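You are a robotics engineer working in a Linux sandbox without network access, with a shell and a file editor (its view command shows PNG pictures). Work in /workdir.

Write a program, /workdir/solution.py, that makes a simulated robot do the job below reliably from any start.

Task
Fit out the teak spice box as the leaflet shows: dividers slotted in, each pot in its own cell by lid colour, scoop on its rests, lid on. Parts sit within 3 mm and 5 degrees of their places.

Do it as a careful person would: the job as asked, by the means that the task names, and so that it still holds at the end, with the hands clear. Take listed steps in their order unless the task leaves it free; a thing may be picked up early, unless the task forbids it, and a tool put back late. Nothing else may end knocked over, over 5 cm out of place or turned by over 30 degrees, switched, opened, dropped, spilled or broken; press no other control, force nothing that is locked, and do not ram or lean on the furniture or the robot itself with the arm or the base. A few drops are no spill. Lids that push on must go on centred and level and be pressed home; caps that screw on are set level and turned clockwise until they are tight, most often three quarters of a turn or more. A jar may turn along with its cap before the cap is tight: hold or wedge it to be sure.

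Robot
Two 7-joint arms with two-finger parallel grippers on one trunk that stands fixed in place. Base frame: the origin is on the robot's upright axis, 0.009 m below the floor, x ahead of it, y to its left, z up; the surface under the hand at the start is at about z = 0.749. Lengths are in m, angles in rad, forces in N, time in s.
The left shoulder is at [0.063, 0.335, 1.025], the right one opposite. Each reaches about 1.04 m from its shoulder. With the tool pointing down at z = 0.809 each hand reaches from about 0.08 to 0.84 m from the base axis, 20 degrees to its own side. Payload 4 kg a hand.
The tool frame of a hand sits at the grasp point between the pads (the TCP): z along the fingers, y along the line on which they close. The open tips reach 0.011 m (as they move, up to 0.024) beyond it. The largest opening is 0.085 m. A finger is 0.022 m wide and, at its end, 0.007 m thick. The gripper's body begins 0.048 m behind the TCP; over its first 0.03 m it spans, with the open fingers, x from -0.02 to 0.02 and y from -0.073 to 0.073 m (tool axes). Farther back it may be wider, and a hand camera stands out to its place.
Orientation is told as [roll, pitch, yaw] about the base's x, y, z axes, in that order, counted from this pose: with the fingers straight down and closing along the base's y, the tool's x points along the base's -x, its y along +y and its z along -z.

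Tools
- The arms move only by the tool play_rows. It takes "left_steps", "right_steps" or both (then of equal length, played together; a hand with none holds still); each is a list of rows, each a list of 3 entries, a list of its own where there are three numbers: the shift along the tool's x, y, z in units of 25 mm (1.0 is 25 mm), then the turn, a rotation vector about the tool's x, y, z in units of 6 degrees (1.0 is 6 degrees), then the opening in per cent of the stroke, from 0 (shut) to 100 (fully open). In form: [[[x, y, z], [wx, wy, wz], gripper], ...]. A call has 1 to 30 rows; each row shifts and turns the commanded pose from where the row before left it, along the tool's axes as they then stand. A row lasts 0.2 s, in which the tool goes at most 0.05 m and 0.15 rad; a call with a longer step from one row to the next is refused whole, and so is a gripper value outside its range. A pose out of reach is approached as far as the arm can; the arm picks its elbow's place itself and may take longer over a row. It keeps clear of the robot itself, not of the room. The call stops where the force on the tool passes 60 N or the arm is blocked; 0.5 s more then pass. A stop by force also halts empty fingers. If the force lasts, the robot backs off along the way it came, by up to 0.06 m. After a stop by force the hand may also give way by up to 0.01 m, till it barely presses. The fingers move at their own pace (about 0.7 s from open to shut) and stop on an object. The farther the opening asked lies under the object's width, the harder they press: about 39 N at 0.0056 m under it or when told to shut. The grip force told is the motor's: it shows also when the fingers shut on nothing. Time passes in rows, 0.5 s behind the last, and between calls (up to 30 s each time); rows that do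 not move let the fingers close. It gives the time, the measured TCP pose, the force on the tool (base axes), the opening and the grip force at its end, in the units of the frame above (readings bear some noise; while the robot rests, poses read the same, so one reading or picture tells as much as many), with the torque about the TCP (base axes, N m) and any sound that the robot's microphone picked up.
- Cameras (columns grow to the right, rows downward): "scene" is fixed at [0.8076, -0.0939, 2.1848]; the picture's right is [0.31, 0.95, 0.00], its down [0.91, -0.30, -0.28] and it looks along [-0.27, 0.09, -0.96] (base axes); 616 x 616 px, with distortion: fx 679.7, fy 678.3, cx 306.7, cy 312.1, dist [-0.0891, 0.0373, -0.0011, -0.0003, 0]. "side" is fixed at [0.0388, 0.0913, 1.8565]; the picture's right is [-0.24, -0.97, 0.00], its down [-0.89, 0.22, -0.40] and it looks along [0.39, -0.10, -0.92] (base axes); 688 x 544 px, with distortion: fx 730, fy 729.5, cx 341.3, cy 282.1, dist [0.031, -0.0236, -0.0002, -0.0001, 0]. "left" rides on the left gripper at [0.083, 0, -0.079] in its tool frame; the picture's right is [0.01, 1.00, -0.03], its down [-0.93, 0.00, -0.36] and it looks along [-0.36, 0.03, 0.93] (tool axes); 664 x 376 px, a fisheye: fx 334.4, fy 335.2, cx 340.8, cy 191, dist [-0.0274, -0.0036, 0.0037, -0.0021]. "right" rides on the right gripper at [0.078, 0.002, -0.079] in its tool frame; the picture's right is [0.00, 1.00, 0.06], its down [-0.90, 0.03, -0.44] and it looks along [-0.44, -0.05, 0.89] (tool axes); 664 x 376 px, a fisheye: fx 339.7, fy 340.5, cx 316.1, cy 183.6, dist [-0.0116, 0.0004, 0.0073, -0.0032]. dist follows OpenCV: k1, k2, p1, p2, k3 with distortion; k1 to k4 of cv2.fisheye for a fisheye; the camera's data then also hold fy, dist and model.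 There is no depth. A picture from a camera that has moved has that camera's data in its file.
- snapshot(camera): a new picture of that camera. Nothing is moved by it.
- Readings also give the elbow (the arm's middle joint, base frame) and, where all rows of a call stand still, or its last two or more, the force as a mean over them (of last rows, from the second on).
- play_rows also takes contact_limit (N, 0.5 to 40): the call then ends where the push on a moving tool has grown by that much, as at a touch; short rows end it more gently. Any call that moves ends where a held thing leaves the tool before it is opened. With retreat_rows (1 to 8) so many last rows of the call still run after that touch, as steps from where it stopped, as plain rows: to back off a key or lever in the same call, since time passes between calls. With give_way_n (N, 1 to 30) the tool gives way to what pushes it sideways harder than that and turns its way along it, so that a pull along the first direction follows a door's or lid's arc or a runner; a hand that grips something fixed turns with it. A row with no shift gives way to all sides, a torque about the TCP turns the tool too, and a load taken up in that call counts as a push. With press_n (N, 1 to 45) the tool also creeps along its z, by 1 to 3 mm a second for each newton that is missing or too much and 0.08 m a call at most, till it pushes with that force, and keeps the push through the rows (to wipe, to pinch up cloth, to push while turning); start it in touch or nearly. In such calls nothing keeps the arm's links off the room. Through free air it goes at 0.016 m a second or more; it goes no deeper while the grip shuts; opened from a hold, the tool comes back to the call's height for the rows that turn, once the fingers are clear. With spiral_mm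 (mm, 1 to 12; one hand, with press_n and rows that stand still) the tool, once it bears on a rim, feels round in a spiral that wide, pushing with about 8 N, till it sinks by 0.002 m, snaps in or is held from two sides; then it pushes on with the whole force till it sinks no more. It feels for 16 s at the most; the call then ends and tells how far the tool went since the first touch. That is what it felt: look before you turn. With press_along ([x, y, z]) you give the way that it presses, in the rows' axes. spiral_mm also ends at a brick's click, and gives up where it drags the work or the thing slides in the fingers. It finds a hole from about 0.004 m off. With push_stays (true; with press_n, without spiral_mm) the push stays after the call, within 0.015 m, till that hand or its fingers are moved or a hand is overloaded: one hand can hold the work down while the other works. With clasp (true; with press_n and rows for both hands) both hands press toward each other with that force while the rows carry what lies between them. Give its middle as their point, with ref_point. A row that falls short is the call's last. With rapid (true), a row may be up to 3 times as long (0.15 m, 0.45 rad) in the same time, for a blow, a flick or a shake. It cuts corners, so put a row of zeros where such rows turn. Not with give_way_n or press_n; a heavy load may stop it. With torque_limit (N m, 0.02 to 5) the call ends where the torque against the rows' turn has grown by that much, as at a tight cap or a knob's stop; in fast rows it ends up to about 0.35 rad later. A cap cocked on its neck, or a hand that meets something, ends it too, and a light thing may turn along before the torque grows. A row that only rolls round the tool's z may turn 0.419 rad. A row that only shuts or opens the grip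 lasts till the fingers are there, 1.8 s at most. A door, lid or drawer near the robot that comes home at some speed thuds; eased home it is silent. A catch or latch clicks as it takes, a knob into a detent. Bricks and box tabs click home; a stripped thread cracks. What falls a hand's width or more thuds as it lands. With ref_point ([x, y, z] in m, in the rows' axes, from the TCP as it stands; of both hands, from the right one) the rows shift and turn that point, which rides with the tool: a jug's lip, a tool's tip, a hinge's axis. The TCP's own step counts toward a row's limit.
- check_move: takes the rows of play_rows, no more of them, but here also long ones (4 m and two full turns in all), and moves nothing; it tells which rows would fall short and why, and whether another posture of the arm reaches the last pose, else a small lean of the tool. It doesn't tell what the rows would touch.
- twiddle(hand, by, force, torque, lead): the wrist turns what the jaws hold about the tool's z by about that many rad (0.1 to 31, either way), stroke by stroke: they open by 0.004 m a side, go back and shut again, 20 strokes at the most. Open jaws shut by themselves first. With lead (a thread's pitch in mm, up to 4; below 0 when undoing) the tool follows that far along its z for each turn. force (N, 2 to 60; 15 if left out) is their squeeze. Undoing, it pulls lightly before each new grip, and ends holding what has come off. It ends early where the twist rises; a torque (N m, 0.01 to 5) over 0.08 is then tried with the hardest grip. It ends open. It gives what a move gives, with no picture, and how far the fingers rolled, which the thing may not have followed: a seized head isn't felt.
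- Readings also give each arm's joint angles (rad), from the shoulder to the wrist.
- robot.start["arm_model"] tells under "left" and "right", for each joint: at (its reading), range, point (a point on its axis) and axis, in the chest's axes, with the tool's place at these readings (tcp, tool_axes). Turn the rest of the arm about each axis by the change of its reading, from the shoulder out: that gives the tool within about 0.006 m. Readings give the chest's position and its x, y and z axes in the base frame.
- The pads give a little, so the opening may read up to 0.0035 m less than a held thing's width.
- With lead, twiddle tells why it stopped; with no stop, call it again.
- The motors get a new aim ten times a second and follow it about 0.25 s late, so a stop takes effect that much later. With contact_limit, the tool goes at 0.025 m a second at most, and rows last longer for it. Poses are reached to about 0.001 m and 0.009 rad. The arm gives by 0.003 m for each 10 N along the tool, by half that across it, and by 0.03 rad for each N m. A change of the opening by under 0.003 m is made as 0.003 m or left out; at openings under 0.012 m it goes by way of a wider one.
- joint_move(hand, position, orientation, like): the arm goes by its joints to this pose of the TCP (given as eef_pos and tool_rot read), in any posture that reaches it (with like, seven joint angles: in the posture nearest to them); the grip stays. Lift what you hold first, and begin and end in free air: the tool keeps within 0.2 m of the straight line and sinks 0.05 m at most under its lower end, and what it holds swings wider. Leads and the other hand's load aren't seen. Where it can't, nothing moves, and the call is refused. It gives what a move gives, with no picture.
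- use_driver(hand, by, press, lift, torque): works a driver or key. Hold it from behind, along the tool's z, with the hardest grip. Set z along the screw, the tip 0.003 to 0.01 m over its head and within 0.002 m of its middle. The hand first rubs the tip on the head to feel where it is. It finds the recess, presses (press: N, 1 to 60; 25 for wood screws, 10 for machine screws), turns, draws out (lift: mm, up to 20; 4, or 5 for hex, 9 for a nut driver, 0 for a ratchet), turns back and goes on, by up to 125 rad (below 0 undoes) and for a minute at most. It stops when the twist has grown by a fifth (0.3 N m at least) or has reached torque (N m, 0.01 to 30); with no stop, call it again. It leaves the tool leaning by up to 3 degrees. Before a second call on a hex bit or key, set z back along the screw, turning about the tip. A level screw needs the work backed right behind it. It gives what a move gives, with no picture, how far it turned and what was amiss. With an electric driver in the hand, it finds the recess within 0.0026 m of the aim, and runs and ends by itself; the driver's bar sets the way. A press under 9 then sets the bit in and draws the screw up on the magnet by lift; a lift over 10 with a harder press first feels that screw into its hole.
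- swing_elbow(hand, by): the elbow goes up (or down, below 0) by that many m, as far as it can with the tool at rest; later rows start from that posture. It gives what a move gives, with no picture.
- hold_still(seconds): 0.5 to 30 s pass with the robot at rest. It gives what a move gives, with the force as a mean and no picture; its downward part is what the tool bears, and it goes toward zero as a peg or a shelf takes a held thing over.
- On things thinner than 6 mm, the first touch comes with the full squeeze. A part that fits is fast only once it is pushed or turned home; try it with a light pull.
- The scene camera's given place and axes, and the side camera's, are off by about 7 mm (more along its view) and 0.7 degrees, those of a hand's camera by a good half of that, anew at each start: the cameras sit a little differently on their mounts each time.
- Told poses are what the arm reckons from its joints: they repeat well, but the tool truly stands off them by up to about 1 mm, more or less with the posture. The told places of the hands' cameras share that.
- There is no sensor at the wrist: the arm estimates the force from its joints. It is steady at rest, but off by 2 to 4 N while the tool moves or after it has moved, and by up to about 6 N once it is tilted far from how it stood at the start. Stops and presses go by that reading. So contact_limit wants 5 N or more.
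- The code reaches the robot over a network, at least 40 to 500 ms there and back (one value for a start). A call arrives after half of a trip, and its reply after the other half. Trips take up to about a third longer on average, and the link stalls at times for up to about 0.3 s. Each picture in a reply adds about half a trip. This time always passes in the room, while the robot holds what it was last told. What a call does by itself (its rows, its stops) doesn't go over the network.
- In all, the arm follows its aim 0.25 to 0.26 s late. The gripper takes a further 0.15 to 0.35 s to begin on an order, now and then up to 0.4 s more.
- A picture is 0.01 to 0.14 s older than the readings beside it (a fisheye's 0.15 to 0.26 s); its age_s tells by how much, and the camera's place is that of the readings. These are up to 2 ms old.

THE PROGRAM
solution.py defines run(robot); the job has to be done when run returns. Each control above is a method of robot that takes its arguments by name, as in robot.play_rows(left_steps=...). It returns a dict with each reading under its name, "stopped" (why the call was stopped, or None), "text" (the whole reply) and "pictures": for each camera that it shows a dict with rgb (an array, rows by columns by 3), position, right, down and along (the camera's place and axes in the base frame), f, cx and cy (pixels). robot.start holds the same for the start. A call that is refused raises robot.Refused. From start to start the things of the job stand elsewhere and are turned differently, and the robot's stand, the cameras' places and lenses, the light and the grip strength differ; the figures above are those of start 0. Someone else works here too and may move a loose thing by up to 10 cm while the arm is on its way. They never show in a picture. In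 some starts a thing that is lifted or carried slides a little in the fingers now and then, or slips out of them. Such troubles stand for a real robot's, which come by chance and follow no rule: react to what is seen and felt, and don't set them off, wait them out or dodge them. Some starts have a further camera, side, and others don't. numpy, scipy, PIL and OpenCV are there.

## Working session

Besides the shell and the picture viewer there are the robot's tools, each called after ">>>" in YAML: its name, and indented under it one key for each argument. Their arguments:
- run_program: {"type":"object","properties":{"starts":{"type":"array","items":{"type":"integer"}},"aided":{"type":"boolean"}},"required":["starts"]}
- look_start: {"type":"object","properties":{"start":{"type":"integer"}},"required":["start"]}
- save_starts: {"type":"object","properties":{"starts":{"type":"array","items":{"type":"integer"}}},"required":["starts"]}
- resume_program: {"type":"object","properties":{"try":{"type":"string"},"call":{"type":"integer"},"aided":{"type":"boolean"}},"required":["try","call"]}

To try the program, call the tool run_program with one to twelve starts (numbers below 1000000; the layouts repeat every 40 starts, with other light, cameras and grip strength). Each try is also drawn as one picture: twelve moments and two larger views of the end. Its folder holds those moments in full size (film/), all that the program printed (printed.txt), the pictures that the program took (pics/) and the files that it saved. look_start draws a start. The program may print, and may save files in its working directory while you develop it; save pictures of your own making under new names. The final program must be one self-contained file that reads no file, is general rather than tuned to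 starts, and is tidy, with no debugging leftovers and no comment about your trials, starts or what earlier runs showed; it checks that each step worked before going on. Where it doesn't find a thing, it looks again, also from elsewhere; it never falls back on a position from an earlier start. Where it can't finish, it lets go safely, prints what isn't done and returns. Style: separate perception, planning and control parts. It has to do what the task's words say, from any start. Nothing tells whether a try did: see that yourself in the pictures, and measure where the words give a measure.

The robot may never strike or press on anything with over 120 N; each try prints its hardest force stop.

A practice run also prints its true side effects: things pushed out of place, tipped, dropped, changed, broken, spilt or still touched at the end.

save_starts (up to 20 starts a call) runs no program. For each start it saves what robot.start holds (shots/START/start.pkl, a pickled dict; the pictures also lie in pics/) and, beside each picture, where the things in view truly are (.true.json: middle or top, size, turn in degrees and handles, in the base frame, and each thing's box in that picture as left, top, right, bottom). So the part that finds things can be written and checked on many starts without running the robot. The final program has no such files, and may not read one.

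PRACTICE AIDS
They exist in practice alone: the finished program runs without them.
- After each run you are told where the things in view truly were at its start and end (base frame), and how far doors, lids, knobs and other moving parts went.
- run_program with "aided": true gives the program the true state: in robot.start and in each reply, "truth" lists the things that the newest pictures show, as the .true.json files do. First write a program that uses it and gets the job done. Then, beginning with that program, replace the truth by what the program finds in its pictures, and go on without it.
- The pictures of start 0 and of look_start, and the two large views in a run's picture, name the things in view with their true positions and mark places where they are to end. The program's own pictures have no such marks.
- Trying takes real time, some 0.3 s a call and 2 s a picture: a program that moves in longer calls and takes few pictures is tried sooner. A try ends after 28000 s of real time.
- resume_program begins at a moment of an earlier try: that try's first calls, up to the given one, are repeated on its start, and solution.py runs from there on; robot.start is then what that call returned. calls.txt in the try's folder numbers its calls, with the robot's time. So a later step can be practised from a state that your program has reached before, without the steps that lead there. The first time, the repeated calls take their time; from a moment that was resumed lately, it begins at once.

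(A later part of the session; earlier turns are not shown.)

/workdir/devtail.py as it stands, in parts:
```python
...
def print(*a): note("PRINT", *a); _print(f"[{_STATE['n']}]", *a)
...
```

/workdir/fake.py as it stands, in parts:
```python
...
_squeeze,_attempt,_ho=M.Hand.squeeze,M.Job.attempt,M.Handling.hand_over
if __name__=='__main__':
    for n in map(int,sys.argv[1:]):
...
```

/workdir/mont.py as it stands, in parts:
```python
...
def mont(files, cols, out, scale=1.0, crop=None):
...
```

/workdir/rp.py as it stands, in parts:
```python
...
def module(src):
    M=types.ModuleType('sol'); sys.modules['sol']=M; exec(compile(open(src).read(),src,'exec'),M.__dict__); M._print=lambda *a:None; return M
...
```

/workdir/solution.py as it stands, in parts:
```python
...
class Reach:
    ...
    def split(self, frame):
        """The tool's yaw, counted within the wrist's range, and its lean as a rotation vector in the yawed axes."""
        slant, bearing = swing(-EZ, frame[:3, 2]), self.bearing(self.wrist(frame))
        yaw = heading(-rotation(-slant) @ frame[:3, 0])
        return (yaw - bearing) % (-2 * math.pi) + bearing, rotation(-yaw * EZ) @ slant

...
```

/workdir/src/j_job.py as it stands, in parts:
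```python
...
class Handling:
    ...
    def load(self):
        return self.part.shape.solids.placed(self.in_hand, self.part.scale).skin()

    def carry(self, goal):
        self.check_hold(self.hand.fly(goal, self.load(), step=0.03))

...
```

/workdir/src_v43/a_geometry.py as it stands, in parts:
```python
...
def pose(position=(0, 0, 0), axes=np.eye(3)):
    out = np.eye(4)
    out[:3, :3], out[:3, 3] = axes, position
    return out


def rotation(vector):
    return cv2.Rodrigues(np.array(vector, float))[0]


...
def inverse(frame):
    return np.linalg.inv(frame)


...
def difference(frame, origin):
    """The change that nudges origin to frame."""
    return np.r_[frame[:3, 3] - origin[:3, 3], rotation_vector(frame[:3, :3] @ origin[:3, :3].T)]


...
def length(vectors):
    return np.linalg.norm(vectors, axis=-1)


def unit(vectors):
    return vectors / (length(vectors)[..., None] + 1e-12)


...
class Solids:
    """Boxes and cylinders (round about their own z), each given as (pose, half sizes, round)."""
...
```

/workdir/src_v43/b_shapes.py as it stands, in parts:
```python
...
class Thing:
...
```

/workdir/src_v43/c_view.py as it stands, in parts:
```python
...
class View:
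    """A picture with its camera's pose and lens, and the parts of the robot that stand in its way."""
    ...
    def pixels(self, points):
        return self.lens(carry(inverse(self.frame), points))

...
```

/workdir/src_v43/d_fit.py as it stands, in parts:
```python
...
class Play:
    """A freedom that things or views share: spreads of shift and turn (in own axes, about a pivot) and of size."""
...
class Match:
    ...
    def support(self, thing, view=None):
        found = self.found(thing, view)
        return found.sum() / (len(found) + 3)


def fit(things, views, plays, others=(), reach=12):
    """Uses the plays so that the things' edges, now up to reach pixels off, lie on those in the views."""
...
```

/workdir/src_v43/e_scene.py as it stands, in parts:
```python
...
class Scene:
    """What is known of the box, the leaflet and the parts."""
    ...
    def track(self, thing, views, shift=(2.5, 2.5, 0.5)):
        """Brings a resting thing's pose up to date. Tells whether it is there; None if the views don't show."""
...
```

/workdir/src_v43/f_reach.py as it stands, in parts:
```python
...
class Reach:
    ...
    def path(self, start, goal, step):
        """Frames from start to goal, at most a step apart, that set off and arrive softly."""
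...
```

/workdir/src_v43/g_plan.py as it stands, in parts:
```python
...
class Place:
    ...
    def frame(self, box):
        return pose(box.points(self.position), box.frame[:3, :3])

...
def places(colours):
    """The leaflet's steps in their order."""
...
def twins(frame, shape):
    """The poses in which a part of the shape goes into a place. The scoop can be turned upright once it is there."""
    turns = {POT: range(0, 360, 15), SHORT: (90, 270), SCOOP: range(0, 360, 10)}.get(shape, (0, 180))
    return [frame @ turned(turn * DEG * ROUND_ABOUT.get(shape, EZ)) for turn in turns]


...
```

>>> run_program:
  starts: [400,401,402,403,404,405,406,407,408,409,410,411]

```text
start 400: the program ran to its end; ended at 1390 s after 556 calls; force stops 0; side effects: none; picture: runs/045_start400/film.png
truly, at the start (base frame, m): teak spice box middle [0.531, -0.031, 0.769], turned -95.0 degrees; short divider middle [0.251, -0.312, 0.77], turned 85.0 degrees; short divider middle [0.285, -0.315, 0.77], turned 85.0 degrees; short divider middle [0.319, -0.317, 0.77], turned 85.0 degrees; long divider middle [0.321, 0.327, 0.77], turned 82.0 degrees; long divider middle [0.354, 0.322, 0.77], turned 82.0 degrees; turmeric pot middle [0.446, 0.342, 0.785], turned 122.0 degrees; pepper pot middle [0.647, 0.415, 0.785], turned -149.0 degrees; chilli pot middle [0.619, 0.188, 0.785], turned -31.0 degrees; salt pot middle [0.622, 0.31, 0.785], turned 18.0 degrees; cardamom pot middle [0.503, 0.2, 0.785], turned 91.0 degrees; urad dal pot middle [0.603, 0.25, 0.785], turned -117.0 degrees; cloves pot middle [0.556, 0.318, 0.785], turned -110.0 degrees; toor dal pot middle [0.453, 0.28, 0.785], turned 22.0 degrees; cumin pot middle [0.546, 0.416, 0.785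], turned 54.0 degrees; hing pot middle [0.471, 0.433, 0.785], turned -11.0 degrees
truly, at the end (base frame, m): teak spice box middle [0.531, -0.031, 0.769], turned -95.0 degrees; short divider middle [0.546, -0.033, 0.772], turned 175.0 degrees; short divider middle [0.541, -0.089, 0.772], turned -5.0 degrees; short divider middle [0.55, 0.023, 0.772], turned -5.0 degrees; long divider middle [0.518, -0.031, 0.772], turned -95.0 degrees; long divider middle [0.574, -0.036, 0.772], turned 86.0 degrees; turmeric pot middle [0.609, 0.047, 0.787], turned 103.0 degrees; pepper pot middle [0.604, -0.009, 0.787], turned 178.0 degrees; chilli pot middle [0.599, -0.065, 0.787], turned -50.0 degrees; salt pot middle [0.595, -0.122, 0.787], turned -1.0 degrees; cardamom pot middle [0.553, 0.052, 0.787], turned 71.0 degrees; urad dal pot middle [0.548, -0.004, 0.787], turned -137.0 degrees; cloves pot middle [0.543, -0.061, 0.787], turned -131.0 degrees; toor dal pot middle [0.539, -0.117, 0.787], turned -14.0 degrees; cumin pot middle [0.495, 0.057, 0.787], turned 20.0 degrees; hing pot middle [0.49, 0.0, 0.787], turned -45.0 degrees
left short divider: it is not between the fingers
brown pot: it is not between the fingers
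the spice box is fitted out

start 401: the program ran to its end; ended at 1257 s after 545 calls; force stops 0; side effects: none; picture: runs/045_start401/film.png
truly, at the start (base frame, m): teak spice box middle [0.672, -0.076, 0.772], turned -91.0 degrees; short divider middle [0.441, -0.419, 0.773], turned 91.0 degrees; short divider middle [0.478, -0.418, 0.773], turned 91.0 degrees; short divider middle [0.515, -0.417, 0.773], turned 91.0 degrees; long divider middle [0.473, 0.239, 0.773], turned 90.0 degrees; long divider middle [0.51, 0.239, 0.773], turned 90.0 degrees; turmeric pot middle [0.616, 0.295, 0.79], turned 164.0 degrees; pepper pot middle [0.616, 0.376, 0.79], turned -90.0 degrees; chilli pot middle [0.7, 0.373, 0.79], turned -101.0 degrees; salt pot middle [0.716, 0.187, 0.79], turned 141.0 degrees; cardamom pot middle [0.789, 0.271, 0.79], turned 151.0 degrees; urad dal pot middle [0.61, 0.121, 0.79], turned -169.0 degrees; cloves pot middle [0.695, 0.107, 0.79], turned -27.0 degrees; toor dal pot middle [0.772, 0.346, 0.79], turned -33.0 degrees; cumin pot middle [0.624, 0.204, 0.79], turned 107.0 degrees; hing pot middle [0.785, 0.2, 0.79], turned -61.0 degrees
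truly, at the end (base frame, m): teak spice box middle [0.672, -0.076, 0.772], turned -91.0 degrees; short divider middle [0.687, -0.138, 0.775], turned 179.0 degrees; short divider middle [0.688, -0.076, 0.775], turned 179.0 degrees; short divider middle [0.69, -0.015, 0.775], turned -1.0 degrees; long divider middle [0.72, -0.076, 0.775], turned 89.0 degrees; long divider middle [0.658, -0.076, 0.775], turned 89.0 degrees; turmeric pot middle [0.752, 0.015, 0.792], turned 147.0 degrees; pepper pot middle [0.752, -0.046, 0.792], turned -153.0 degrees; chilli pot middle [0.749, -0.109, 0.792], turned -148.0 degrees; salt pot middle [0.748, -0.17, 0.792], turned 124.0 degrees; cardamom pot middle [0.69, 0.016, 0.792], turned 138.0 degrees; urad dal pot middle [0.69, -0.046, 0.792], turned -170.0 degrees; cloves pot middle [0.688, -0.107, 0.792], turned -42.0 degrees; toor dal pot middle [0.688, -0.17, 0.792], turned -64.0 degrees; cumin pot middle [0.629, 0.017, 0.792], turned 92.0 degrees; hing pot middle [0.628, -0.044, 0.792], turned -77.0 degrees
the spice box is fitted out

start 402: the program ran to its end; ended at 1325 s after 513 calls; force stops 0; side effects: none; picture: runs/045_start402/film.png
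truly, at the start (base frame, m): teak spice box middle [0.456, -0.001, 0.768], turned -93.0 degrees; short divider middle [0.238, -0.314, 0.769], turned 88.0 degrees; short divider middle [0.28, -0.3, 0.769], turned 94.0 degrees; short divider middle [0.313, -0.317, 0.769], turned -92.0 degrees; long divider middle [0.272, 0.313, 0.769], turned 87.0 degrees; long divider middle [0.309, 0.311, 0.769], turned 87.0 degrees; turmeric pot middle [0.593, 0.175, 0.786], turned 101.0 degrees; pepper pot middle [0.497, 0.426, 0.786], turned -123.0 degrees; chilli pot middle [0.511, 0.286, 0.786], turned -109.0 degrees; salt pot middle [0.409, 0.255, 0.786], turned 145.0 degrees; cardamom pot middle [0.574, 0.266, 0.786], turned -91.0 degrees; urad dal pot middle [0.499, 0.17, 0.786], turned 110.0 degrees; cloves pot middle [0.499, 0.351, 0.786], turned -127.0 degrees; toor dal pot middle [0.576, 0.354, 0.786], turned -156.0 degrees; cumin pot middle [0.587, 0.422, 0.786], turned -93.0 degrees; hing pot middle [0.427, 0.479, 0.782], turned 32.0 degrees
truly, at the end (base frame, m): teak spice box middle [0.456, -0.001, 0.768], turned -93.0 degrees; short divider middle [0.472, -0.002, 0.771], turned -2.0 degrees; short divider middle [0.469, -0.064, 0.771], turned -2.0 degrees; short divider middle [0.475, 0.06, 0.771], turned 178.0 degrees; long divider middle [0.441, 0.0, 0.771], turned 87.0 degrees; long divider middle [0.502, -0.003, 0.771], turned 87.0 degrees; turmeric pot middle [0.539, 0.089, 0.788], turned 85.0 degrees; pepper pot middle [0.536, 0.027, 0.788], turned -156.0 degrees; chilli pot middle [0.532, -0.036, 0.788], turned -127.0 degrees; salt pot middle [0.53, -0.099, 0.788], turned 128.0 degrees; cardamom pot middle [0.476, 0.091, 0.788], turned -108.0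 degrees; urad dal pot middle [0.474, 0.03, 0.788], turned 108.0 degrees; cloves pot middle [0.47, -0.032, 0.788], turned -160.0 degrees; toor dal pot middle [0.468, -0.096, 0.788], turned 170.0 degrees; cumin pot middle [0.414, 0.094, 0.788], turned -125.0 degrees; hing pot middle [0.412, 0.032, 0.788], turned 59.0 degrees
the spice box is fitted out

start 403: the program ran to its end; ended at 1136 s after 522 calls; force stops 0; side effects: none; picture: runs/045_start403/film.png
truly, at the start (base frame, m): teak spice box middle [0.469, -0.025, 0.761], turned -94.0 degrees; short divider middle [0.29, -0.314, 0.762], turned 87.0 degrees; short divider middle [0.323, -0.315, 0.762], turned 87.0 degrees; short divider middle [0.354, -0.304, 0.762], turned 82.0 degrees; long divider middle [0.301, 0.284, 0.762], turned 88.0 degrees; long divider middle [0.348, 0.281, 0.762], turned 85.0 degrees; turmeric pot middle [0.449, 0.307, 0.777], turned -94.0 degrees; pepper pot middle [0.515, 0.179, 0.777], turned 160.0 degrees; chilli pot middle [0.512, 0.24, 0.777], turned 68.0 degrees; salt pot middle [0.58, 0.231, 0.777], turned -103.0 degrees; cardamom pot middle [0.509, 0.3, 0.777], turned -75.0 degrees; urad dal pot middle [0.593, 0.17, 0.777], turned 133.0 degrees; cloves pot middle [0.452, 0.157, 0.777], turned 155.0 degrees; toor dal pot middle [0.528, 0.377, 0.777], turned 23.0 degrees; cumin pot middle [0.595, 0.367, 0.777], turned 40.0 degrees; hing pot middle [0.591, 0.3, 0.777], turned -74.0 degrees
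truly, at the end (base frame, m): teak spice box middle [0.469, -0.025, 0.761], turned -94.0 degrees; short divider middle [0.487, 0.03, 0.764], turned -4.0 degrees; short divider middle [0.479, -0.081, 0.764], turned -4.0 degrees; short divider middle [0.483, -0.025, 0.764], turned -4.0 degrees; long divider middle [0.455, -0.023, 0.764], turned 86.0 degrees; long divider middle [0.511, -0.028, 0.764], turned 87.0 degrees; turmeric pot middle [0.545, 0.054, 0.779], turned -112.0 degrees; pepper pot middle [0.54, -0.001, 0.779], turned 156.0 degrees; chilli pot middle [0.537, -0.057, 0.779], turned 65.0 degrees; salt pot middle [0.534, -0.113, 0.779], turned -137.0 degrees; cardamom pot middle [0.488, 0.057, 0.779], turned -93.0 degrees; urad dal pot middle [0.485, 0.002, 0.779], turned 115.0 degrees; cloves pot middle [0.481, -0.053, 0.779], turned 137.0 degrees; toor dal pot middle [0.478, -0.11, 0.779], turned -11.0 degrees; cumin pot middle [0.433, 0.06, 0.779], turned 7.0 degrees; hing pot middle [0.43, 0.006, 0.779], turned -107.0 degrees
the spice box is fitted out

start 404: the program ran to its end; ended at 1337 s after 535 calls; force stops 0; side effects: none; picture: runs/045_start404/film.png
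truly, at the start (base frame, m): teak spice box middle [0.659, -0.007, 0.752], turned -82.0 degrees; short divider middle [0.502, -0.328, 0.753], turned 95.0 degrees; short divider middle [0.547, -0.321, 0.753], turned 95.0 degrees; short divider middle [0.573, -0.322, 0.753], turned 95.0 degrees; long divider middle [0.483, 0.305, 0.753], turned 91.0 degrees; long divider middle [0.522, 0.319, 0.753], turned 82.0 degrees; turmeric pot middle [0.705, 0.291, 0.769], turned -146.0 degrees; pepper pot middle [0.613, 0.351, 0.769], turned 53.0 degrees; chilli pot middle [0.695, 0.352, 0.769], turned -43.0 degrees; salt pot middle [0.624, 0.197, 0.769], turned -54.0 degrees; cardamom pot middle [0.78, 0.343, 0.769], turned 156.0 degrees; urad dal pot middle [0.622, 0.275, 0.769], turned -7.0 degrees; cloves pot middle [0.687, 0.428, 0.769], turned 77.0 degrees; toor dal pot middle [0.777, 0.278, 0.769], turned -89.0 degrees; cumin pot middle [0.696, 0.198, 0.769], turned 49.0 degrees; hing pot middle [0.79, 0.202, 0.769], turned -26.0 degrees
truly, at the end (base frame, m): teak spice box middle [0.659, -0.007, 0.752], turned -82.0 degrees; short divider middle [0.682, -0.064, 0.755], turned -172.0 degrees; short divider middle [0.674, -0.005, 0.755], turned 8.0 degrees; short divider middle [0.666, 0.053, 0.755], turned 8.0 degrees; long divider middle [0.703, -0.001, 0.755], turned 98.0 degrees; long divider middle [0.645, -0.01, 0.755], turned 98.0 degrees; turmeric pot middle [0.721, 0.09, 0.771], turned -153.0 degrees; pepper pot middle [0.728, 0.032, 0.771], turned 31.0 degrees; chilli pot middle [0.737, -0.026, 0.771], turned -50.0 degrees; salt pot middle [0.746, -0.085, 0.771], turned -76.0 degrees; cardamom pot middle [0.663, 0.082, 0.771], turned 135.0 degrees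; urad dal pot middle [0.671, 0.023, 0.771], turned -13.0 degrees; cloves pot middle [0.679, -0.035, 0.771], turned 41.0 degrees; toor dal pot middle [0.688, -0.092, 0.771], turned -111.0 degrees; cumin pot middle [0.604, 0.074, 0.771], turned 42.0 degrees; hing pot middle [0.612, 0.016, 0.771], turned -48.0 degrees
white pot: it is not between the fingers
the spice box is fitted out

start 405: the program ran to its end; ended at 1105 s after 504 calls; force stops 0; side effects: none; picture: runs/045_start405/film.png
truly, at the start (base frame, m): teak spice box middle [0.648, 0.016, 0.771], turned -84.0 degrees; short divider middle [0.516, -0.322, 0.772], turned 100.0 degrees; short divider middle [0.552, -0.316, 0.772], turned 100.0 degrees; short divider middle [0.588, -0.31, 0.772], turned 100.0 degrees; long divider middle [0.436, 0.314, 0.772], turned 94.0 degrees; long divider middle [0.472, 0.316, 0.772], turned 94.0 degrees; turmeric pot middle [0.734, 0.279, 0.788], turned 152.0 degrees; pepper pot middle [0.649, 0.352, 0.788], turned 91.0 degrees; chilli pot middle [0.719, 0.46, 0.788], turned -57.0 degrees; salt pot middle [0.712, 0.376, 0.788], turned -110.0 degrees; cardamom pot middle [0.655, 0.429, 0.788], turned -44.0 degrees; urad dal pot middle [0.573, 0.297, 0.788], turned -20.0 degrees; cloves pot middle [0.667, 0.29, 0.788], turned -96.0 degrees; toor dal pot middle [0.655, 0.217, 0.788], turned 153.0 degrees; cumin pot middle [0.757, 0.21, 0.788], turned -164.0 degrees; hing pot middle [0.588, 0.461, 0.788], turned -1.0 degrees
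truly, at the end (base frame, m): teak spice box middle [0.648, 0.016, 0.771], turned -84.0 degrees; short divider middle [0.67, -0.042, 0.774], turned -174.0 degrees; short divider middle [0.663, 0.018, 0.774], turned 6.0 degrees; short divider middle [0.657, 0.077, 0.774], turned 6.0 degrees; long divider middle [0.634, 0.014, 0.774], turned 96.0 degrees; long divider middle [0.694, 0.02, 0.774], turned 97.0 degrees; turmeric pot middle [0.714, 0.114, 0.79], turned 144.0 degrees; pepper pot middle [0.721, 0.054, 0.79], turned 66.0 degrees; chilli pot middle [0.726, -0.005, 0.79], turned -80.0 degrees; salt pot middle [0.733, -0.065, 0.79], turned -132.0 degrees; cardamom pot middle [0.654, 0.106, 0.79], turned -66.0 degrees; urad dal pot middle [0.661, 0.047, 0.79], turned -28.0 degrees; cloves pot middle [0.668, -0.012, 0.79], turned -103.0 degrees; toor dal pot middle [0.674, -0.071, 0.79], turned 130.0 degrees; cumin pot middle [0.594, 0.099, 0.79], turned -170.0 degrees; hing pot middle [0.601, 0.04, 0.79], turned -24.0 degrees
the spice box is fitted out

start 406: the program ran to its end; ended at 1569 s after 552 calls; force stops 0; side effects: none; picture: runs/045_start406/film.png
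truly, at the start (base frame, m): teak spice box middle [0.578, 0.024, 0.76], turned -94.0 degrees; short divider middle [0.396, -0.277, 0.761], turned 92.0 degrees; short divider middle [0.438, -0.263, 0.761], turned -86.0 degrees; short divider middle [0.46, -0.274, 0.761], turned 92.0 degrees; long divider middle [0.382, 0.307, 0.761], turned 94.0 degrees; long divider middle [0.414, 0.309, 0.761], turned 94.0 degrees; turmeric pot middle [0.533, 0.22, 0.776], turned 144.0 degrees; pepper pot middle [0.675, 0.473, 0.773], turned 29.0 degrees; chilli pot middle [0.662, 0.233, 0.776], turned 116.0 degrees; salt pot middle [0.591, 0.334, 0.776], turned -16.0 degrees; cardamom pot middle [0.642, 0.363, 0.776], turned 61.0 degrees; urad dal pot middle [0.579, 0.277, 0.776], turned 44.0 degrees; cloves pot middle [0.514, 0.298, 0.776], turned -120.0 degrees; toor dal pot middle [0.515, 0.36, 0.776], turned -91.0 degrees; cumin pot middle [0.595, 0.204, 0.776], turned 136.0 degrees; hing pot middle [0.513, 0.448, 0.776], turned -31.0 degrees
truly, at the end (base frame, m): teak spice box middle [0.578, 0.024, 0.76], turned -94.0 degrees; short divider middle [0.589, -0.031, 0.763], turned -4.0 degrees; short divider middle [0.592, 0.023, 0.763], turned 176.0 degrees; short divider middle [0.596, 0.076, 0.763], turned -4.0 degrees; long divider middle [0.566, 0.024, 0.763], turned -94.0 degrees; long divider middle [0.619, 0.021, 0.763], turned 86.0 degrees; turmeric pot middle [0.652, 0.099, 0.777], turned 127.0 degrees; pepper pot middle [0.647, 0.046, 0.777], turned -21.0 degrees; chilli pot middle [0.645, -0.008, 0.777], turned 113.0 degrees; salt pot middle [0.642, -0.061, 0.777], turned -5.0 degrees; cardamom pot middle [0.597, 0.103, 0.777], turned 44.0 degrees;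 urad dal pot middle [0.594, 0.049, 0.777], turned 25.0 degrees; cloves pot middle [0.591, -0.004, 0.777], turned -139.0 degrees; toor dal pot middle [0.587, -0.057, 0.777], turned -124.0 degrees; cumin pot middle [0.544, 0.106, 0.777], turned 117.0 degrees; hing pot middle [0.541, 0.054, 0.777], turned -67.0 degrees
back long divider: it is not between the fingers
the spice box is fitted out

start 407: the program ran to its end; ended at 1193 s after 545 calls; force stops 0; side effects: none; picture: runs/045_start407/film.png
truly, at the start (base frame, m): teak spice box middle [0.566, 0.025, 0.767], turned -81.0 degrees; short divider middle [0.403, -0.309, 0.768], turned 97.0 degrees; short divider middle [0.436, -0.305, 0.768], turned 97.0 degrees; short divider middle [0.47, -0.301, 0.768], turned 97.0 degrees; long divider middle [0.396, 0.302, 0.768], turned 98.0 degrees; long divider middle [0.416, 0.302, 0.768], turned 96.0 degrees; turmeric pot middle [0.625, 0.206, 0.783], turned -162.0 degrees; pepper pot middle [0.675, 0.278, 0.783], turned 53.0 degrees; chilli pot middle [0.653, 0.449, 0.783], turned -124.0 degrees; salt pot middle [0.498, 0.347, 0.783], turned 87.0 degrees; cardamom pot middle [0.492, 0.438, 0.783], turned -12.0 degrees; urad dal pot middle [0.591, 0.454, 0.783], turned -65.0 degrees; cloves pot middle [0.516, 0.285, 0.783], turned 175.0 degrees; toor dal pot middle [0.579, 0.37, 0.783], turned 165.0 degrees; cumin pot middle [0.653, 0.374, 0.783], turned -147.0 degrees; hing pot middle [0.603, 0.273, 0.783], turned -151.0 degrees
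truly, at the end (base frame, m): teak spice box middle [0.566, 0.026, 0.767], turned -81.0 degrees; short divider middle [0.589, -0.028, 0.77], turned -171.0 degrees; short divider middle [0.58, 0.027, 0.77], turned -171.0 degrees; short divider middle [0.572, 0.082, 0.77], turned -171.0 degrees; long divider middle [0.553, 0.023, 0.77], turned 99.0 degrees; long divider middle [0.608, 0.032, 0.77], turned 99.0 degrees; turmeric pot middle [0.623, 0.118, 0.784], turned -167.0 degrees; pepper pot middle [0.632, 0.063, 0.784], turned 46.0 degrees; chilli pot middle [0.64, 0.007, 0.784], turned -159.0 degrees; salt pot middle [0.649, -0.047, 0.784], turned 50.0 degrees; cardamom pot middle [0.568, 0.11, 0.784], turned -33.0 degrees; urad dal pot middle [0.576, 0.054, 0.784], turned -86.0 degrees; cloves pot middle [0.584, 0.0, 0.784], turned 180.0 degrees; toor dal pot middle [0.593, -0.056, 0.784], turned 143.0 degrees; cumin pot middle [0.511, 0.102, 0.784], turned -167.0 degrees; hing pot middle [0.521, 0.046, 0.784], turned -172.0 degrees
purple pot: it is not between the fingers
the spice box is fitted out

start 408: the program ran to its end; ended at 1339 s after 590 calls; force stops 0; side effects: none; picture: runs/045_start408/film.png
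truly, at the start (base frame, m): teak spice box middle [0.538, -0.023, 0.756], turned -103.0 degrees; short divider middle [0.298, -0.279, 0.757], turned 77.0 degrees; short divider middle [0.33, -0.286, 0.757], turned 77.0 degrees; short divider middle [0.362, -0.293, 0.757], turned 77.0 degrees; long divider middle [0.373, 0.318, 0.757], turned 79.0 degrees; long divider middle [0.404, 0.311, 0.757], turned 79.0 degrees; turmeric pot middle [0.511, 0.262, 0.771], turned -105.0 degrees; pepper pot middle [0.615, 0.17, 0.771], turned 24.0 degrees; chilli pot middle [0.526, 0.395, 0.771], turned -51.0 degrees; salt pot middle [0.494, 0.334, 0.771], turned -32.0 degrees; cardamom pot middle [0.612, 0.379, 0.771], turned 136.0 degrees; urad dal pot middle [0.471, 0.191, 0.771], turned 33.0 degrees; cloves pot middle [0.668, 0.305, 0.771], turned -91.0 degrees; toor dal pot middle [0.581, 0.25, 0.771], turned -138.0 degrees; cumin pot middle [0.55, 0.162, 0.771], turned -97.0 degrees; hing pot middle [0.574, 0.311, 0.771], turned -163.0 degrees
truly, at the end (base frame, m): teak spice box middle [0.538, -0.023, 0.756], turned -103.0 degrees; short divider middle [0.551, -0.026, 0.759], turned -13.0 degrees; short divider middle [0.539, -0.078, 0.759], turned -13.0 degrees; short divider middle [0.563, 0.027, 0.759], turned -13.0 degrees; long divider middle [0.525, -0.019, 0.759], turned 77.0 degrees; long divider middle [0.577, -0.032, 0.759], turned 77.0 degrees; turmeric pot middle [0.621, 0.04, 0.773], turned -132.0 degrees; pepper pot middle [0.61, -0.013, 0.773], turned 11.0 degrees; chilli pot middle [0.598, -0.064, 0.773], turned -94.0 degrees; salt pot middle [0.585, -0.116, 0.773], turned -60.0 degrees; cardamom pot middle [0.569, 0.054, 0.773], turned 107.0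 degrees; urad dal pot middle [0.558, 0.001, 0.773], turned 21.0 degrees; cloves pot middle [0.546, -0.051, 0.773], turned -91.0 degrees; toor dal pot middle [0.533, -0.105, 0.773], turned 147.0 degrees; cumin pot middle [0.517, 0.065, 0.773], turned -107.0 degrees; hing pot middle [0.505, 0.013, 0.773], turned 169.0 degrees
yellow pot: it is not between the fingers
orange pot: it is not between the fingers
the spice box is fitted out

start 409: the program ran to its end; ended at 1432 s after 586 calls; force stops 0; side effects: none; picture: runs/045_start409/film.png
truly, at the start (base frame, m): teak spice box middle [0.602, -0.039, 0.765], turned -81.0 degrees; short divider middle [0.4, -0.356, 0.766], turned 83.0 degrees; short divider middle [0.429, -0.359, 0.766], turned 88.0 degrees; short divider middle [0.464, -0.352, 0.766], turned 88.0 degrees; long divider middle [0.406, 0.272, 0.766], turned -92.0 degrees; long divider middle [0.44, 0.271, 0.766], turned 88.0 degrees; turmeric pot middle [0.622, 0.383, 0.781], turned -45.0 degrees; pepper pot middle [0.617, 0.316, 0.781], turned 126.0 degrees; chilli pot middle [0.702, 0.239, 0.781], turned 28.0 degrees; salt pot middle [0.687, 0.171, 0.781], turned -34.0 degrees; cardamom pot middle [0.684, 0.296, 0.781], turned 91.0 degrees; urad dal pot middle [0.545, 0.381, 0.781], turned -47.0 degrees; cloves pot middle [0.696, 0.354, 0.781], turned 63.0 degrees; toor dal pot middle [0.619, 0.148, 0.781], turned -49.0 degrees; cumin pot middle [0.554, 0.239, 0.781], turned 65.0 degrees; hing pot middle [0.545, 0.314, 0.781], turned -61.0 degrees
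truly, at the end (base frame, m): teak spice box middle [0.602, -0.039, 0.765], turned -81.0 degrees; short divider middle [0.626, -0.092, 0.768], turned 10.0 degrees; short divider middle [0.616, -0.036, 0.768], turned 10.0 degrees; short divider middle [0.607, 0.019, 0.768], turned 10.0 degrees; long divider middle [0.644, -0.032, 0.768], turned -80.0 degrees; long divider middle [0.589, -0.042, 0.768], turned 99.0 degrees; turmeric pot middle [0.658, 0.056, 0.783], turned -66.0 degrees; pepper pot middle [0.667, 0.0, 0.783], turned 105.0 degrees; chilli pot middle [0.678, -0.056, 0.783], turned 9.0 degrees; salt pot middle [0.686, -0.11, 0.783], turned -54.0 degrees; cardamom pot middle [0.602, 0.046, 0.783], turned 70.0 degrees; urad dal pot middle [0.612, -0.008, 0.783], turned -82.0 degrees; cloves pot middle [0.621, -0.065, 0.783], turned -104.0 degrees; toor dal pot middle [0.631, -0.121, 0.783], turned -55.0 degrees; cumin pot middle [0.547, 0.037, 0.783], turned 44.0 degrees; hing pot middle [0.556, -0.019, 0.783], turned -81.0 degrees
yellow pot: the fingers met something on their way down
purple pot: it is not between the fingers
the spice box is fitted out

start 410: the program ran to its end; ended at 1250 s after 536 calls; force stops 0; side effects: none; picture: runs/045_start410/film.png
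truly, at the start (base frame, m): teak spice box middle [0.629, -0.022, 0.766], turned -86.0 degrees; short divider middle [0.418, -0.347, 0.767], turned 88.0 degrees; short divider middle [0.452, -0.348, 0.767], turned 88.0 degrees; short divider middle [0.475, -0.351, 0.767], turned 89.0 degrees; long divider middle [0.481, 0.281, 0.767], turned 86.0 degrees; long divider middle [0.499, 0.287, 0.767], turned 86.0 degrees; turmeric pot middle [0.762, 0.39, 0.782], turned -93.0 degrees; pepper pot middle [0.745, 0.26, 0.782], turned -144.0 degrees; chilli pot middle [0.731, 0.158, 0.782], turned -64.0 degrees; salt pot middle [0.683, 0.326, 0.782], turned -152.0 degrees; cardamom pot middle [0.603, 0.367, 0.782], turned -53.0 degrees; urad dal pot middle [0.684, 0.253, 0.782], turned 146.0 degrees; cloves pot middle [0.596, 0.231, 0.782], turned -175.0 degrees; toor dal pot middle [0.578, 0.165, 0.782], turned 118.0 degrees; cumin pot middle [0.665, 0.172, 0.782], turned -174.0 degrees; hing pot middle [0.621, 0.305, 0.782], turned -7.0 degrees
truly, at the end (base frame, m): teak spice box middle [0.629, -0.022, 0.766], turned -86.0 degrees; short divider middle [0.648, -0.077, 0.769], turned 4.0 degrees; short divider middle [0.644, -0.021, 0.769], turned 4.0 degrees; short divider middle [0.64, 0.035, 0.769], turned 4.0 degrees; long divider middle [0.672, -0.019, 0.769], turned 94.0 degrees; long divider middle [0.616, -0.023, 0.769], turned 94.0 degrees; turmeric pot middle [0.694, 0.066, 0.784], turned -118.0 degrees; pepper pot middle [0.699, 0.011, 0.784], turned -156.0 degrees; chilli pot middle [0.702, -0.044, 0.784], turned -79.0 degrees; salt pot middle [0.706, -0.101, 0.784], turned -178.0 degrees; cardamom pot middle [0.638, 0.064, 0.784], turned -88.0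 degrees; urad dal pot middle [0.643, 0.006, 0.784], turned 136.0 degrees; cloves pot middle [0.646, -0.05, 0.784], turned 174.0 degrees; toor dal pot middle [0.65, -0.105, 0.784], turned 107.0 degrees; cumin pot middle [0.582, 0.059, 0.784], turned 174.0 degrees; hing pot middle [0.586, 0.003, 0.784], turned -6.0 degrees
green pot: it is not between the fingers
the spice box is fitted out

start 411: the program ran to its end; ended at 1084 s after 505 calls; force stops 0; side effects: none; picture: runs/045_start411/film.png
truly, at the start (base frame, m): teak spice box middle [0.536, -0.084, 0.756], turned -100.0 degrees; short divider middle [0.293, -0.404, 0.757], turned 94.0 degrees; short divider middle [0.327, -0.401, 0.757], turned 94.0 degrees; short divider middle [0.361, -0.399, 0.757], turned 94.0 degrees; long divider middle [0.337, 0.236, 0.757], turned 86.0 degrees; long divider middle [0.371, 0.234, 0.757], turned -93.0 degrees; turmeric pot middle [0.621, 0.182, 0.771], turned -74.0 degrees; pepper pot middle [0.685, 0.396, 0.764], turned 105.0 degrees; chilli pot middle [0.49, 0.316, 0.771], turned 0.0 degrees; salt pot middle [0.53, 0.126, 0.771], turned 166.0 degrees; cardamom pot middle [0.541, 0.279, 0.771], turned -92.0 degrees; urad dal pot middle [0.586, 0.406, 0.764], turned 168.0 degrees; cloves pot middle [0.481, 0.175, 0.771], turned -95.0 degrees; toor dal pot middle [0.63, 0.246, 0.771], turned 109.0 degrees; cumin pot middle [0.456, 0.111, 0.771], turned 91.0 degrees; hing pot middle [0.464, 0.26, 0.771], turned -26.0 degrees
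truly, at the end (base frame, m): teak spice box middle [0.536, -0.084, 0.756], turned -100.0 degrees; short divider middle [0.55, -0.087, 0.759], turned 170.0 degrees; short divider middle [0.54, -0.142, 0.759], turned 170.0 degrees; short divider middle [0.56, -0.032, 0.759], turned 170.0 degrees; long divider middle [0.578, -0.092, 0.759], turned 80.0 degrees; long divider middle [0.523, -0.082, 0.759], turned -100.0 degrees; turmeric pot middle [0.62, -0.015, 0.773], turned -98.0 degrees; pepper pot middle [0.61, -0.069, 0.773], turned 63.0 degrees; chilli pot middle [0.601, -0.125, 0.773], turned -40.0 degrees; salt pot middle [0.59, -0.179, 0.773], turned 154.0 degrees; cardamom pot middle [0.566, -0.005, 0.773], turned -118.0 degrees; urad dal pot middle [0.556, -0.06, 0.773], turned 128.0 degrees; cloves pot middle [0.546, -0.115, 0.773], turned -106.0 degrees; toor dal pot middle [0.536, -0.17, 0.773], turned 86.0 degrees; cumin pot middle [0.511, 0.007, 0.773], turned 82.0 degrees; hing pot middle [0.501, -0.049, 0.773], turned -51.0 degrees
the spice box is fitted out
```

```bash
cd /workdir && cat > t045.txt <<'E'
400 531 -31 -95|546 -33 541 -89 550 23 518 -31 574 -36|609 47 604 -9 599 -65 595 -122 553 52 548 -4 543 -61 539 -117 495 57 490 0
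401 672 -76 -91|687 -138 688 -76 690 -15 720 -76 658 -76|752 15 752 -46 749 -109 748 -170 690 16 690 -46 688 -107 688 -170 629 17 628 -44
402 456 -1 -93|472 -2 469 -64 475 60 441 0 502 -3|539 89 536 27 532 -36 530 -99 476 91 474 30 470 -32 468 -96 414 94 412 32
403 469 -25 -94|487 30 479 -81 483 -25 455 -23 511 -28|545 54 540 -1 537 -57 534 -113 488 57 485 2 481 -53 478 -110 433 60 430 6
404 659 -7 -82|682 -64 674 -5 666 53 703 -1 645 -10|721 90 728 32 737 -26 746 -85 663 82 671 23 679 -35 688 -92 604 74 612 16
405 648 16 -84|670 -42 663 18 657 77 634 14 694 20|714 114 721 54 726 -5 733 -65 654 106 661 47 668 -12 674 -71 594 99 601 40
406 578 24 -94|589 -31 592 23 596 76 566 24 619 21|652 99 647 46 645 -8 642 -61 597 103 594 49 591 -4 587 -57 544 106 541 54
407 566 26 -81|589 -28 580 27 572 82 553 23 608 32|623 118 632 63 640 7 649 -47 568 110 576 54 584 0 593 -56 511 102 521 46
408 538 -23 -103|551 -26 539 -78 563 27 525 -19 577 -32|621 40 610 -13 598 -64 585 -116 569 54 558 1 546 -51 533 -105 517 65 505 13
409 602 -39 -81|626 -92 616 -36 607 19 644 -32 589 -42|658 56 667 0 678 -56 686 -110 602 46 612 -8 621 -65 631 -121 547 37 556 -19
410 629 -22 -86|648 -77 644 -21 640 35 672 -19 616 -23|694 66 699 11 702 -44 706 -101 638 64 643 6 646 -50 650 -105 582 59 586 3
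411 536 -84 -100|550 -87 540 -142 560 -32 578 -92 523 -82|620 -15 610 -69 601 -125 590 -179 566 -5 556 -60 546 -115 536 -170 511 7 501 -49
E
cat > tchk.py <<'E'
import sys
from rp import *
from scipy.optimize import least_squares
M=module('solution.py')
def rows(f):
    for l in open(f):
        a,d,p=[np.array(x.split(),float) for x in l.split('|')]; d=d.reshape(-1,2); p=p.reshape(-1,2)
        cells=np.array([(M.GRID_X+(1-r)*M.PITCH,(1.5-c)*M.PITCH) for r in range(3) for c in range(4)])[:10]
        slots=np.array([(M.GRID_X,y) for y in(-M.PITCH,0,M.PITCH)]+[(M.GRID_X+x*M.PITCH,0) for x in(.5,-.5)])
        def put(q,x): t=np.radians(a[3]+90+x[0]); return a[1:3]+x[1]*q@np.array([[np.cos(t),np.sin(t)],[-np.sin(t),np.cos(t)]])
        x=least_squares(lambda x:(put(cells,x)-p).ravel(),[0,1],bounds=([-.5,.8],[.5,1.2])).x
        yield a,x,np.linalg.norm(put(cells,x)-p,axis=1).max(),np.linalg.norm(put(slots,x)[None]-d[:,None],axis=2).min(0).max()
if __name__=='__main__':
    for a,x,ep,ed in rows(sys.argv[1]): print(int(a[0]),'scale %.3f worst pot %.1f mm, worst divider %.1f mm'%(x[1],ep,ed))
E
python tchk.py t045.txt; grep -n "HEAD_LOOKS\|SCOOP_HEAD" src/*.py | head -4; sed -n '/^class Play/,/^def /p;/^def fit/,/^def /p' src/d_fit.py | head -90; sed -n '/^class Scene/,/def find_leaflet/p' src/e_scene.py | head -60;  sed -n '/def track/,/^    def [a-su-z_]/p' src/e_scene.py; ls runs/045_start400/pics | grep png | tail -16 | tr '\n' ' '
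```

```text
400 scale 0.911 worst pot 2.0 mm, worst divider 1.5 mm
401 scale 0.997 worst pot 1.8 mm, worst divider 1.2 mm
402 scale 1.004 worst pot 1.4 mm, worst divider 1.6 mm
403 scale 0.896 worst pot 1.2 mm, worst divider 1.6 mm
404 scale 0.949 worst pot 1.4 mm, worst divider 1.1 mm
405 scale 0.964 worst pot 1.2 mm, worst divider 1.2 mm
406 scale 0.866 worst pot 1.6 mm, worst divider 1.0 mm
407 scale 0.900 worst pot 2.2 mm, worst divider 1.4 mm
408 scale 0.865 worst pot 1.9 mm, worst divider 1.4 mm
409 scale 0.908 worst pot 1.5 mm, worst divider 0.9 mm
410 scale 0.907 worst pot 1.5 mm, worst divider 0.2 mm
411 scale 0.901 worst pot 1.1 mm, worst divider 0.8 mm
src/b_shapes.py:13:HANDLE_RADIUS, BOWL_RADIUS, SCOOP_HEAD = 6.5, 11.15, (0, -55, 0)
src/i_look.py:12:HEAD_LOOKS = ((0.17, 80, 0), (0.17, 0, 0), (0.17, -80, 0))
src/j_job.py:206:            views = self.lookout.look_round(self.part.points(SCOOP_HEAD), HEAD_LOOKS, self.hand)
class Play:
    """A freedom that things or views share: spreads of shift and turn (in own axes, about a pivot) and of size."""

    def __init__(self, members, shift, turn, size=0.0, pivot=np.eye(4)):
        self.members, self.pivot, self.used = members, pivot, np.zeros(7)
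        self.spread = np.r_[np.broadcast_to(shift, 3) * MM, np.broadcast_to(turn, 3) * DEG, size]

    def slopes(self, member, points, pull):
        if member not in self.members:
            return np.zeros((len(points), 7))
        pivot = member.frame @ self.pivot
        arm, pull = carry(inverse(pivot), points), pull @ pivot[:3, :3]
        return np.c_[pull, np.cross(arm, pull), (arm * pull).sum(1)] * self.spread

    def use(self, change):
        self.used += change
        step = change * self.spread
        for member in self.members:
            member.frame = member.frame @ self.pivot @ nudged(pose(), step) @ inverse(self.pivot)
            if step[6]:
                member.scale *= 1 + step[6]


def visible_edges(thing, view, others):
def fit(things, views, plays, others=(), reach=12):
    """Uses the plays so that the things' edges, now up to reach pixels off, lie on those in the views."""
    while reach > 3:
        widths = np.geomspace(max(2.0, reach / 6), max(1.0, reach / 20), 7)
        Match(things, views, plays, others, reach).solve(widths, guesses=600)
        reach = 10 if reach > 20 else 3
    for widths in ((1.5, 1.2, 1.0, 0.8), (0.8, 0.7, 0.6, 0.6)):
        match = Match(things, views, plays, others, 3)
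        match.solve(widths)
    return match


def outline(thing):
class Scene:
    """What is known of the box, the leaflet and the parts."""

    def __init__(self, box):
        self.box, self.leaflet, self.parts, self.places = box, None, [], []
        self.left_edge = box.middle[1] + 0.68
        self.lost = []          # pots that were known and are missing now
        self.homes = []         # the parts as they were laid out
        self.bumps = Solids()   # where the fingers met something unknown
        self.fumbles = []       # the widths of the holds that failed since a part was last lifted

    @property
    def table(self):
        return self.box.frame[2, 3]

    def others(self, thing=None):
        return [other for other in (self.box, self.leaflet, *self.parts) if other not in (None, thing)]

    def at_wall(self, *blocks):
        """The blocks, counted from the foot of the wall that runs along the table's left edge."""
        edge = max([self.left_edge] + [part.solids().skin()[:, 1].max() for part in self.parts])
        return Solids(block((-2000, 2000), *spans) for spans in blocks).placed(pose((0, edge, self.table)))

    def tall_things(self):
        """The leaflet, the wall and its window sill."""
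        wall = self.at_wall(((0, 100), (0, 2000)), ((-SILL_DEPTH, 0), SILL_HEIGHTS))
        return wall + solids_of(filter(None, [self.leaflet]))

    def nook(self):
        """The space under the window sill."""
        return self.at_wall(((-SILL_DEPTH, 0), (0, SILL_HEIGHTS[0])))

    def fixtures(self):
        """All that the fingers have to keep clear of besides the box and the parts."""
        holders = [HOLDERS[home.shape].placed(home.frame, home.scale) for home in self.homes
                   if home.shape in HOLDERS and is_standing(home)]
        return sum(holders, self.tall_things() + self.bumps)

    def free_level(self):
        """A height that is clear of the filled box and of all parts."""
        tops = [part.solids().skin()[:, 2].max() + 0.006 for part in self.parts]
        return max(tops + [self.table + (FLOOR + POT_HEIGHT) * self.box.scale * MM + 0.012])

    def part_at(self, place):
        return next((part for part in self.parts if place.has(part, self.box)), None)

    def empty_places(self):
        return [place for place in self.places if not self.part_at(place)]

    def loose(self):
        seated = [self.part_at(place) for place in self.places]
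        return [part for part in self.parts if part not in seated]

    def of_shape(self, shape):
        return [part for part in self.parts if part.shape is shape]

    def missing(self):
        return {shape: count - len(self.of_shape(shape)) for shape, count in KIT.items()
                if count > len(self.of_shape(shape))}

    def track(self, thing, views, shift=(2.5, 2.5, 0.5)):
        """Brings a resting thing's pose up to date. Tells whether it is there; None if the views don't show."""
        trial, others = replace(thing), self.others(thing)
        tilt = {POT: 1.5, SHORT: (0.3, 1.5), LONG: (0.3, 1.5), SCOOP: (1, 5), LID: 0.3, BOX: 0.02}[thing.shape]
        if thing.shape is POT:
            fit([trial], views, [resting_play(trial, shift, 1.0, 2.0)], others, reach=16)
            if lean(trial.frame) < 2.5 * DEG:
                trial.frame, tilt = pose(trial.middle - POT_HEIGHT / 2 * trial.scale * MM * EZ), 0.05
        trials = [trial.rolled(roll * DEG) for roll in ((0, 12, -12, 28, -28) if thing.shape is SCOOP else (0,))]
        match, trial = max(((fit([one], views, [resting_play(one, shift, 1.0, tilt)], others, reach=16), one)
                            for one in trials), key=lambda found: found[0].support(found[1]))
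        if len(match.found(trial)) < 12:
            return None
        has_moved = length((trial.middle - thing.middle)[:2]) > 3 * MM
        may_be_swapped = thing.shape is POT and has_moved and not self.is_in_box(thing)
        colour = colour_at(trial.swatch(), views, solids_of(others)) if may_be_swapped else None
        if match.support(trial) < 0.9 * SURE[thing.shape] or is_another(thing, colour):
            return False
        if thing is self.box:
            self.move_box(trial.frame)
        thing.frame = trial.frame
        return True

    def seek_box(self, views, held=None):
562_right.png 563_left.png 567_right.png 568_left.png 574_left.png 576_left.png 578_left.png 582_right.png 591_left.png 592_right.png 594_left.png 595_right.png 599_left.png 600_right.png 604_left.png 605_right.png 
```

```bash
cd /workdir && cat > echk.py <<'E'
"""python echk.py 045: scoop and lid against the box, from the pictures that a final-build run saved"""
import json
from tchk import *
from dataclasses import replace
from multiprocessing import Pool
R=sys.argv[1]
def one(row):
    a,x=row[:2]; s=int(a[0]); d=f'runs/{R}_start{s}/pics/'
    fs=sorted(glob.glob(d+'*.png'),key=lambda f:int(os.path.basename(f).split('_')[0]))[-40:]
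    V=[M.View({**json.load(open(f[:-4]+'.json')),'rgb':cv2.imread(f)[...,::-1]},f.split('_')[-1][:-4],M.Solids(),M.pose()) for f in fs]
    lidv=V[-1]; sc=x[1]
    def box_at(z): return M.Thing(M.BOX,M.pose((a[1]/1e3,a[2]/1e3,z),M.rotation(np.radians(a[3]+90+x[0])*M.EZ)),sc)
    box=box_at(a[4]/1e3-M.RIM*sc/2e3)
    P=M.places(['x']*12); head=P[-2].frame(box)@np.r_[np.array(M.SCOOP_HEAD)*sc/1e3,1]
    H=[v for v in V if abs(M.length(M.carry(M.inverse(v.frame),head[:3]))-0.17)<0.035 and M.unit(M.carry(M.inverse(v.frame),head[:3]))[2]>0.985][-3:]
    S=M.Scene(box); S.parts=[M.Thing(p.shape,M.twins(p.frame(box),p.shape)[0],sc) for p in P[:-2]]; S.places=P
    for v in H:
        for r in (14,6): M.fit([box]+S.parts[:5],[v],[M.Play([v],2,0.6)],S.parts[5:],r)
    scoop=M.Thing(M.SCOOP,P[-2].frame(box),sc); ok=[S.track(scoop,H,(1.5,1.5,1.0)) for _ in range(2)]
    e=lambda t,f: np.round(M.difference(M.inverse(f)@t.frame,M.pose())/np.r_[[1e-3]*3,[M.DEG]*3],1).tolist()
    lid=M.Thing(M.LID,P[-1].frame(box),sc)
    for r in (16,8): m=M.fit([lid,box],V[-2:],[M.Play([lid],2,1.5)]+[M.Play([v],2,0.5) for v in V[-2:]],[],r)
    ims=[cv2.getRectSubPix(H[1].rgb[...,::-1].astype(np.uint8),(330,250),tuple(map(float,np.round(H[1].pixels(scoop.middle))))),cv2.resize(cv2.getRectSubPix(V[-2].rgb[...,::-1].astype(np.uint8),(330,250),tuple(map(float,np.round(V[-2].pixels(lid.middle))))),(330,250))]
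    im=np.hstack(ims); cv2.putText(im,str(s),(3,14),0,.5,(0,255,255))
    return f'{s} views {len(H)} {ok} scoop {e(scoop,P[-2].frame(box))} lid {e(lid,P[-1].frame(box))} {m.support(lid):.2f}',im
with Pool(4) as p: out=p.map(one,list(rows(f't{R}.txt')))
print('\n'.join(o[0] for o in out)); mont([o[1] for o in out],2,'v/a.png')
E
python - <<'E'
z=dict(zip(range(400,412),(769,772,768,761,752,771,760,767,756,765,766,756)))
L=[l.replace('|',f' {z[int(l[:3])]}|',1) for l in open('t045.txt')]
open('t045.txt','w').writelines(L)
E
grep -n "^FLOOR\|RIM.*=" src/b_shapes.py | head -3; python echk.py 045
```

```text
9:FLOOR, LEDGE, RIM = 10.9, 32.1, 43.0
400 views 3 [True, True] scoop [-0.1, 0.1, 1.4, 0.2, 1.1, -0.0] lid [-0.7, -3.1, -3.9, 0.0, 1.1, 0.3] 0.58
401 views 3 [True, True] scoop [-0.0, 0.4, 1.5, 0.2, 2.0, -0.1] lid [0.6, 0.4, 0.5, -0.1, 0.6, 0.3] 0.71
402 views 3 [True, True] scoop [-0.0, -0.2, 1.5, 0.4, 0.3, -0.0] lid [-0.5, -0.0, 1.4, -0.0, -0.3, 0.3] 0.65
403 views 3 [True, True] scoop [0.0, 0.6, 1.4, 0.2, -0.2, 0.0] lid [-0.9, 0.4, 1.0, -0.1, -0.1, 0.0] 0.66
404 views 3 [True, True] scoop [0.0, -0.9, 1.4, 0.2, 2.1, 0.0] lid [-1.6, -0.8, -0.7, -0.2, 0.7, -0.1] 0.69
405 views 3 [True, True] scoop [-0.0, 0.0, 1.4, 0.0, 0.1, 0.1] lid [-0.7, -1.5, 0.5, 0.0, -0.3, -0.2] 0.65
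406 views 3 [True, True] scoop [-0.0, -0.1, 1.2, 0.2, -1.6, -0.0] lid [0.1, -0.8, 1.1, -0.1, -0.2, -0.0] 0.68
407 views 3 [True, True] scoop [0.1, -0.1, 1.3, 0.2, -2.0, 0.0] lid [-0.2, -0.6, 1.0, -0.2, -0.2, 0.2] 0.72
408 views 3 [True, True] scoop [-0.0, -0.0, 1.2, 0.1, 3.5, 0.1] lid [-0.9, -0.5, 1.1, -0.1, -0.3, 0.1] 0.64
409 views 3 [True, True] scoop [0.0, -0.4, 1.4, 0.4, -0.4, -0.1] lid [-0.6, -0.5, -0.1, -0.1, 0.7, -0.2] 0.61
410 views 3 [True, True] scoop [-0.1, -0.0, 1.4, 0.1, -0.1, 0.0] lid [0.5, -0.1, 1.4, -0.0, -0.3, 0.0] 0.69
411 views 3 [True, True] scoop [-0.1, -0.9, 1.3, 0.1, -1.7, 0.1] lid [-0.3, -1.1, 0.9, -0.1, 0.2, 0.1] 0.63
```

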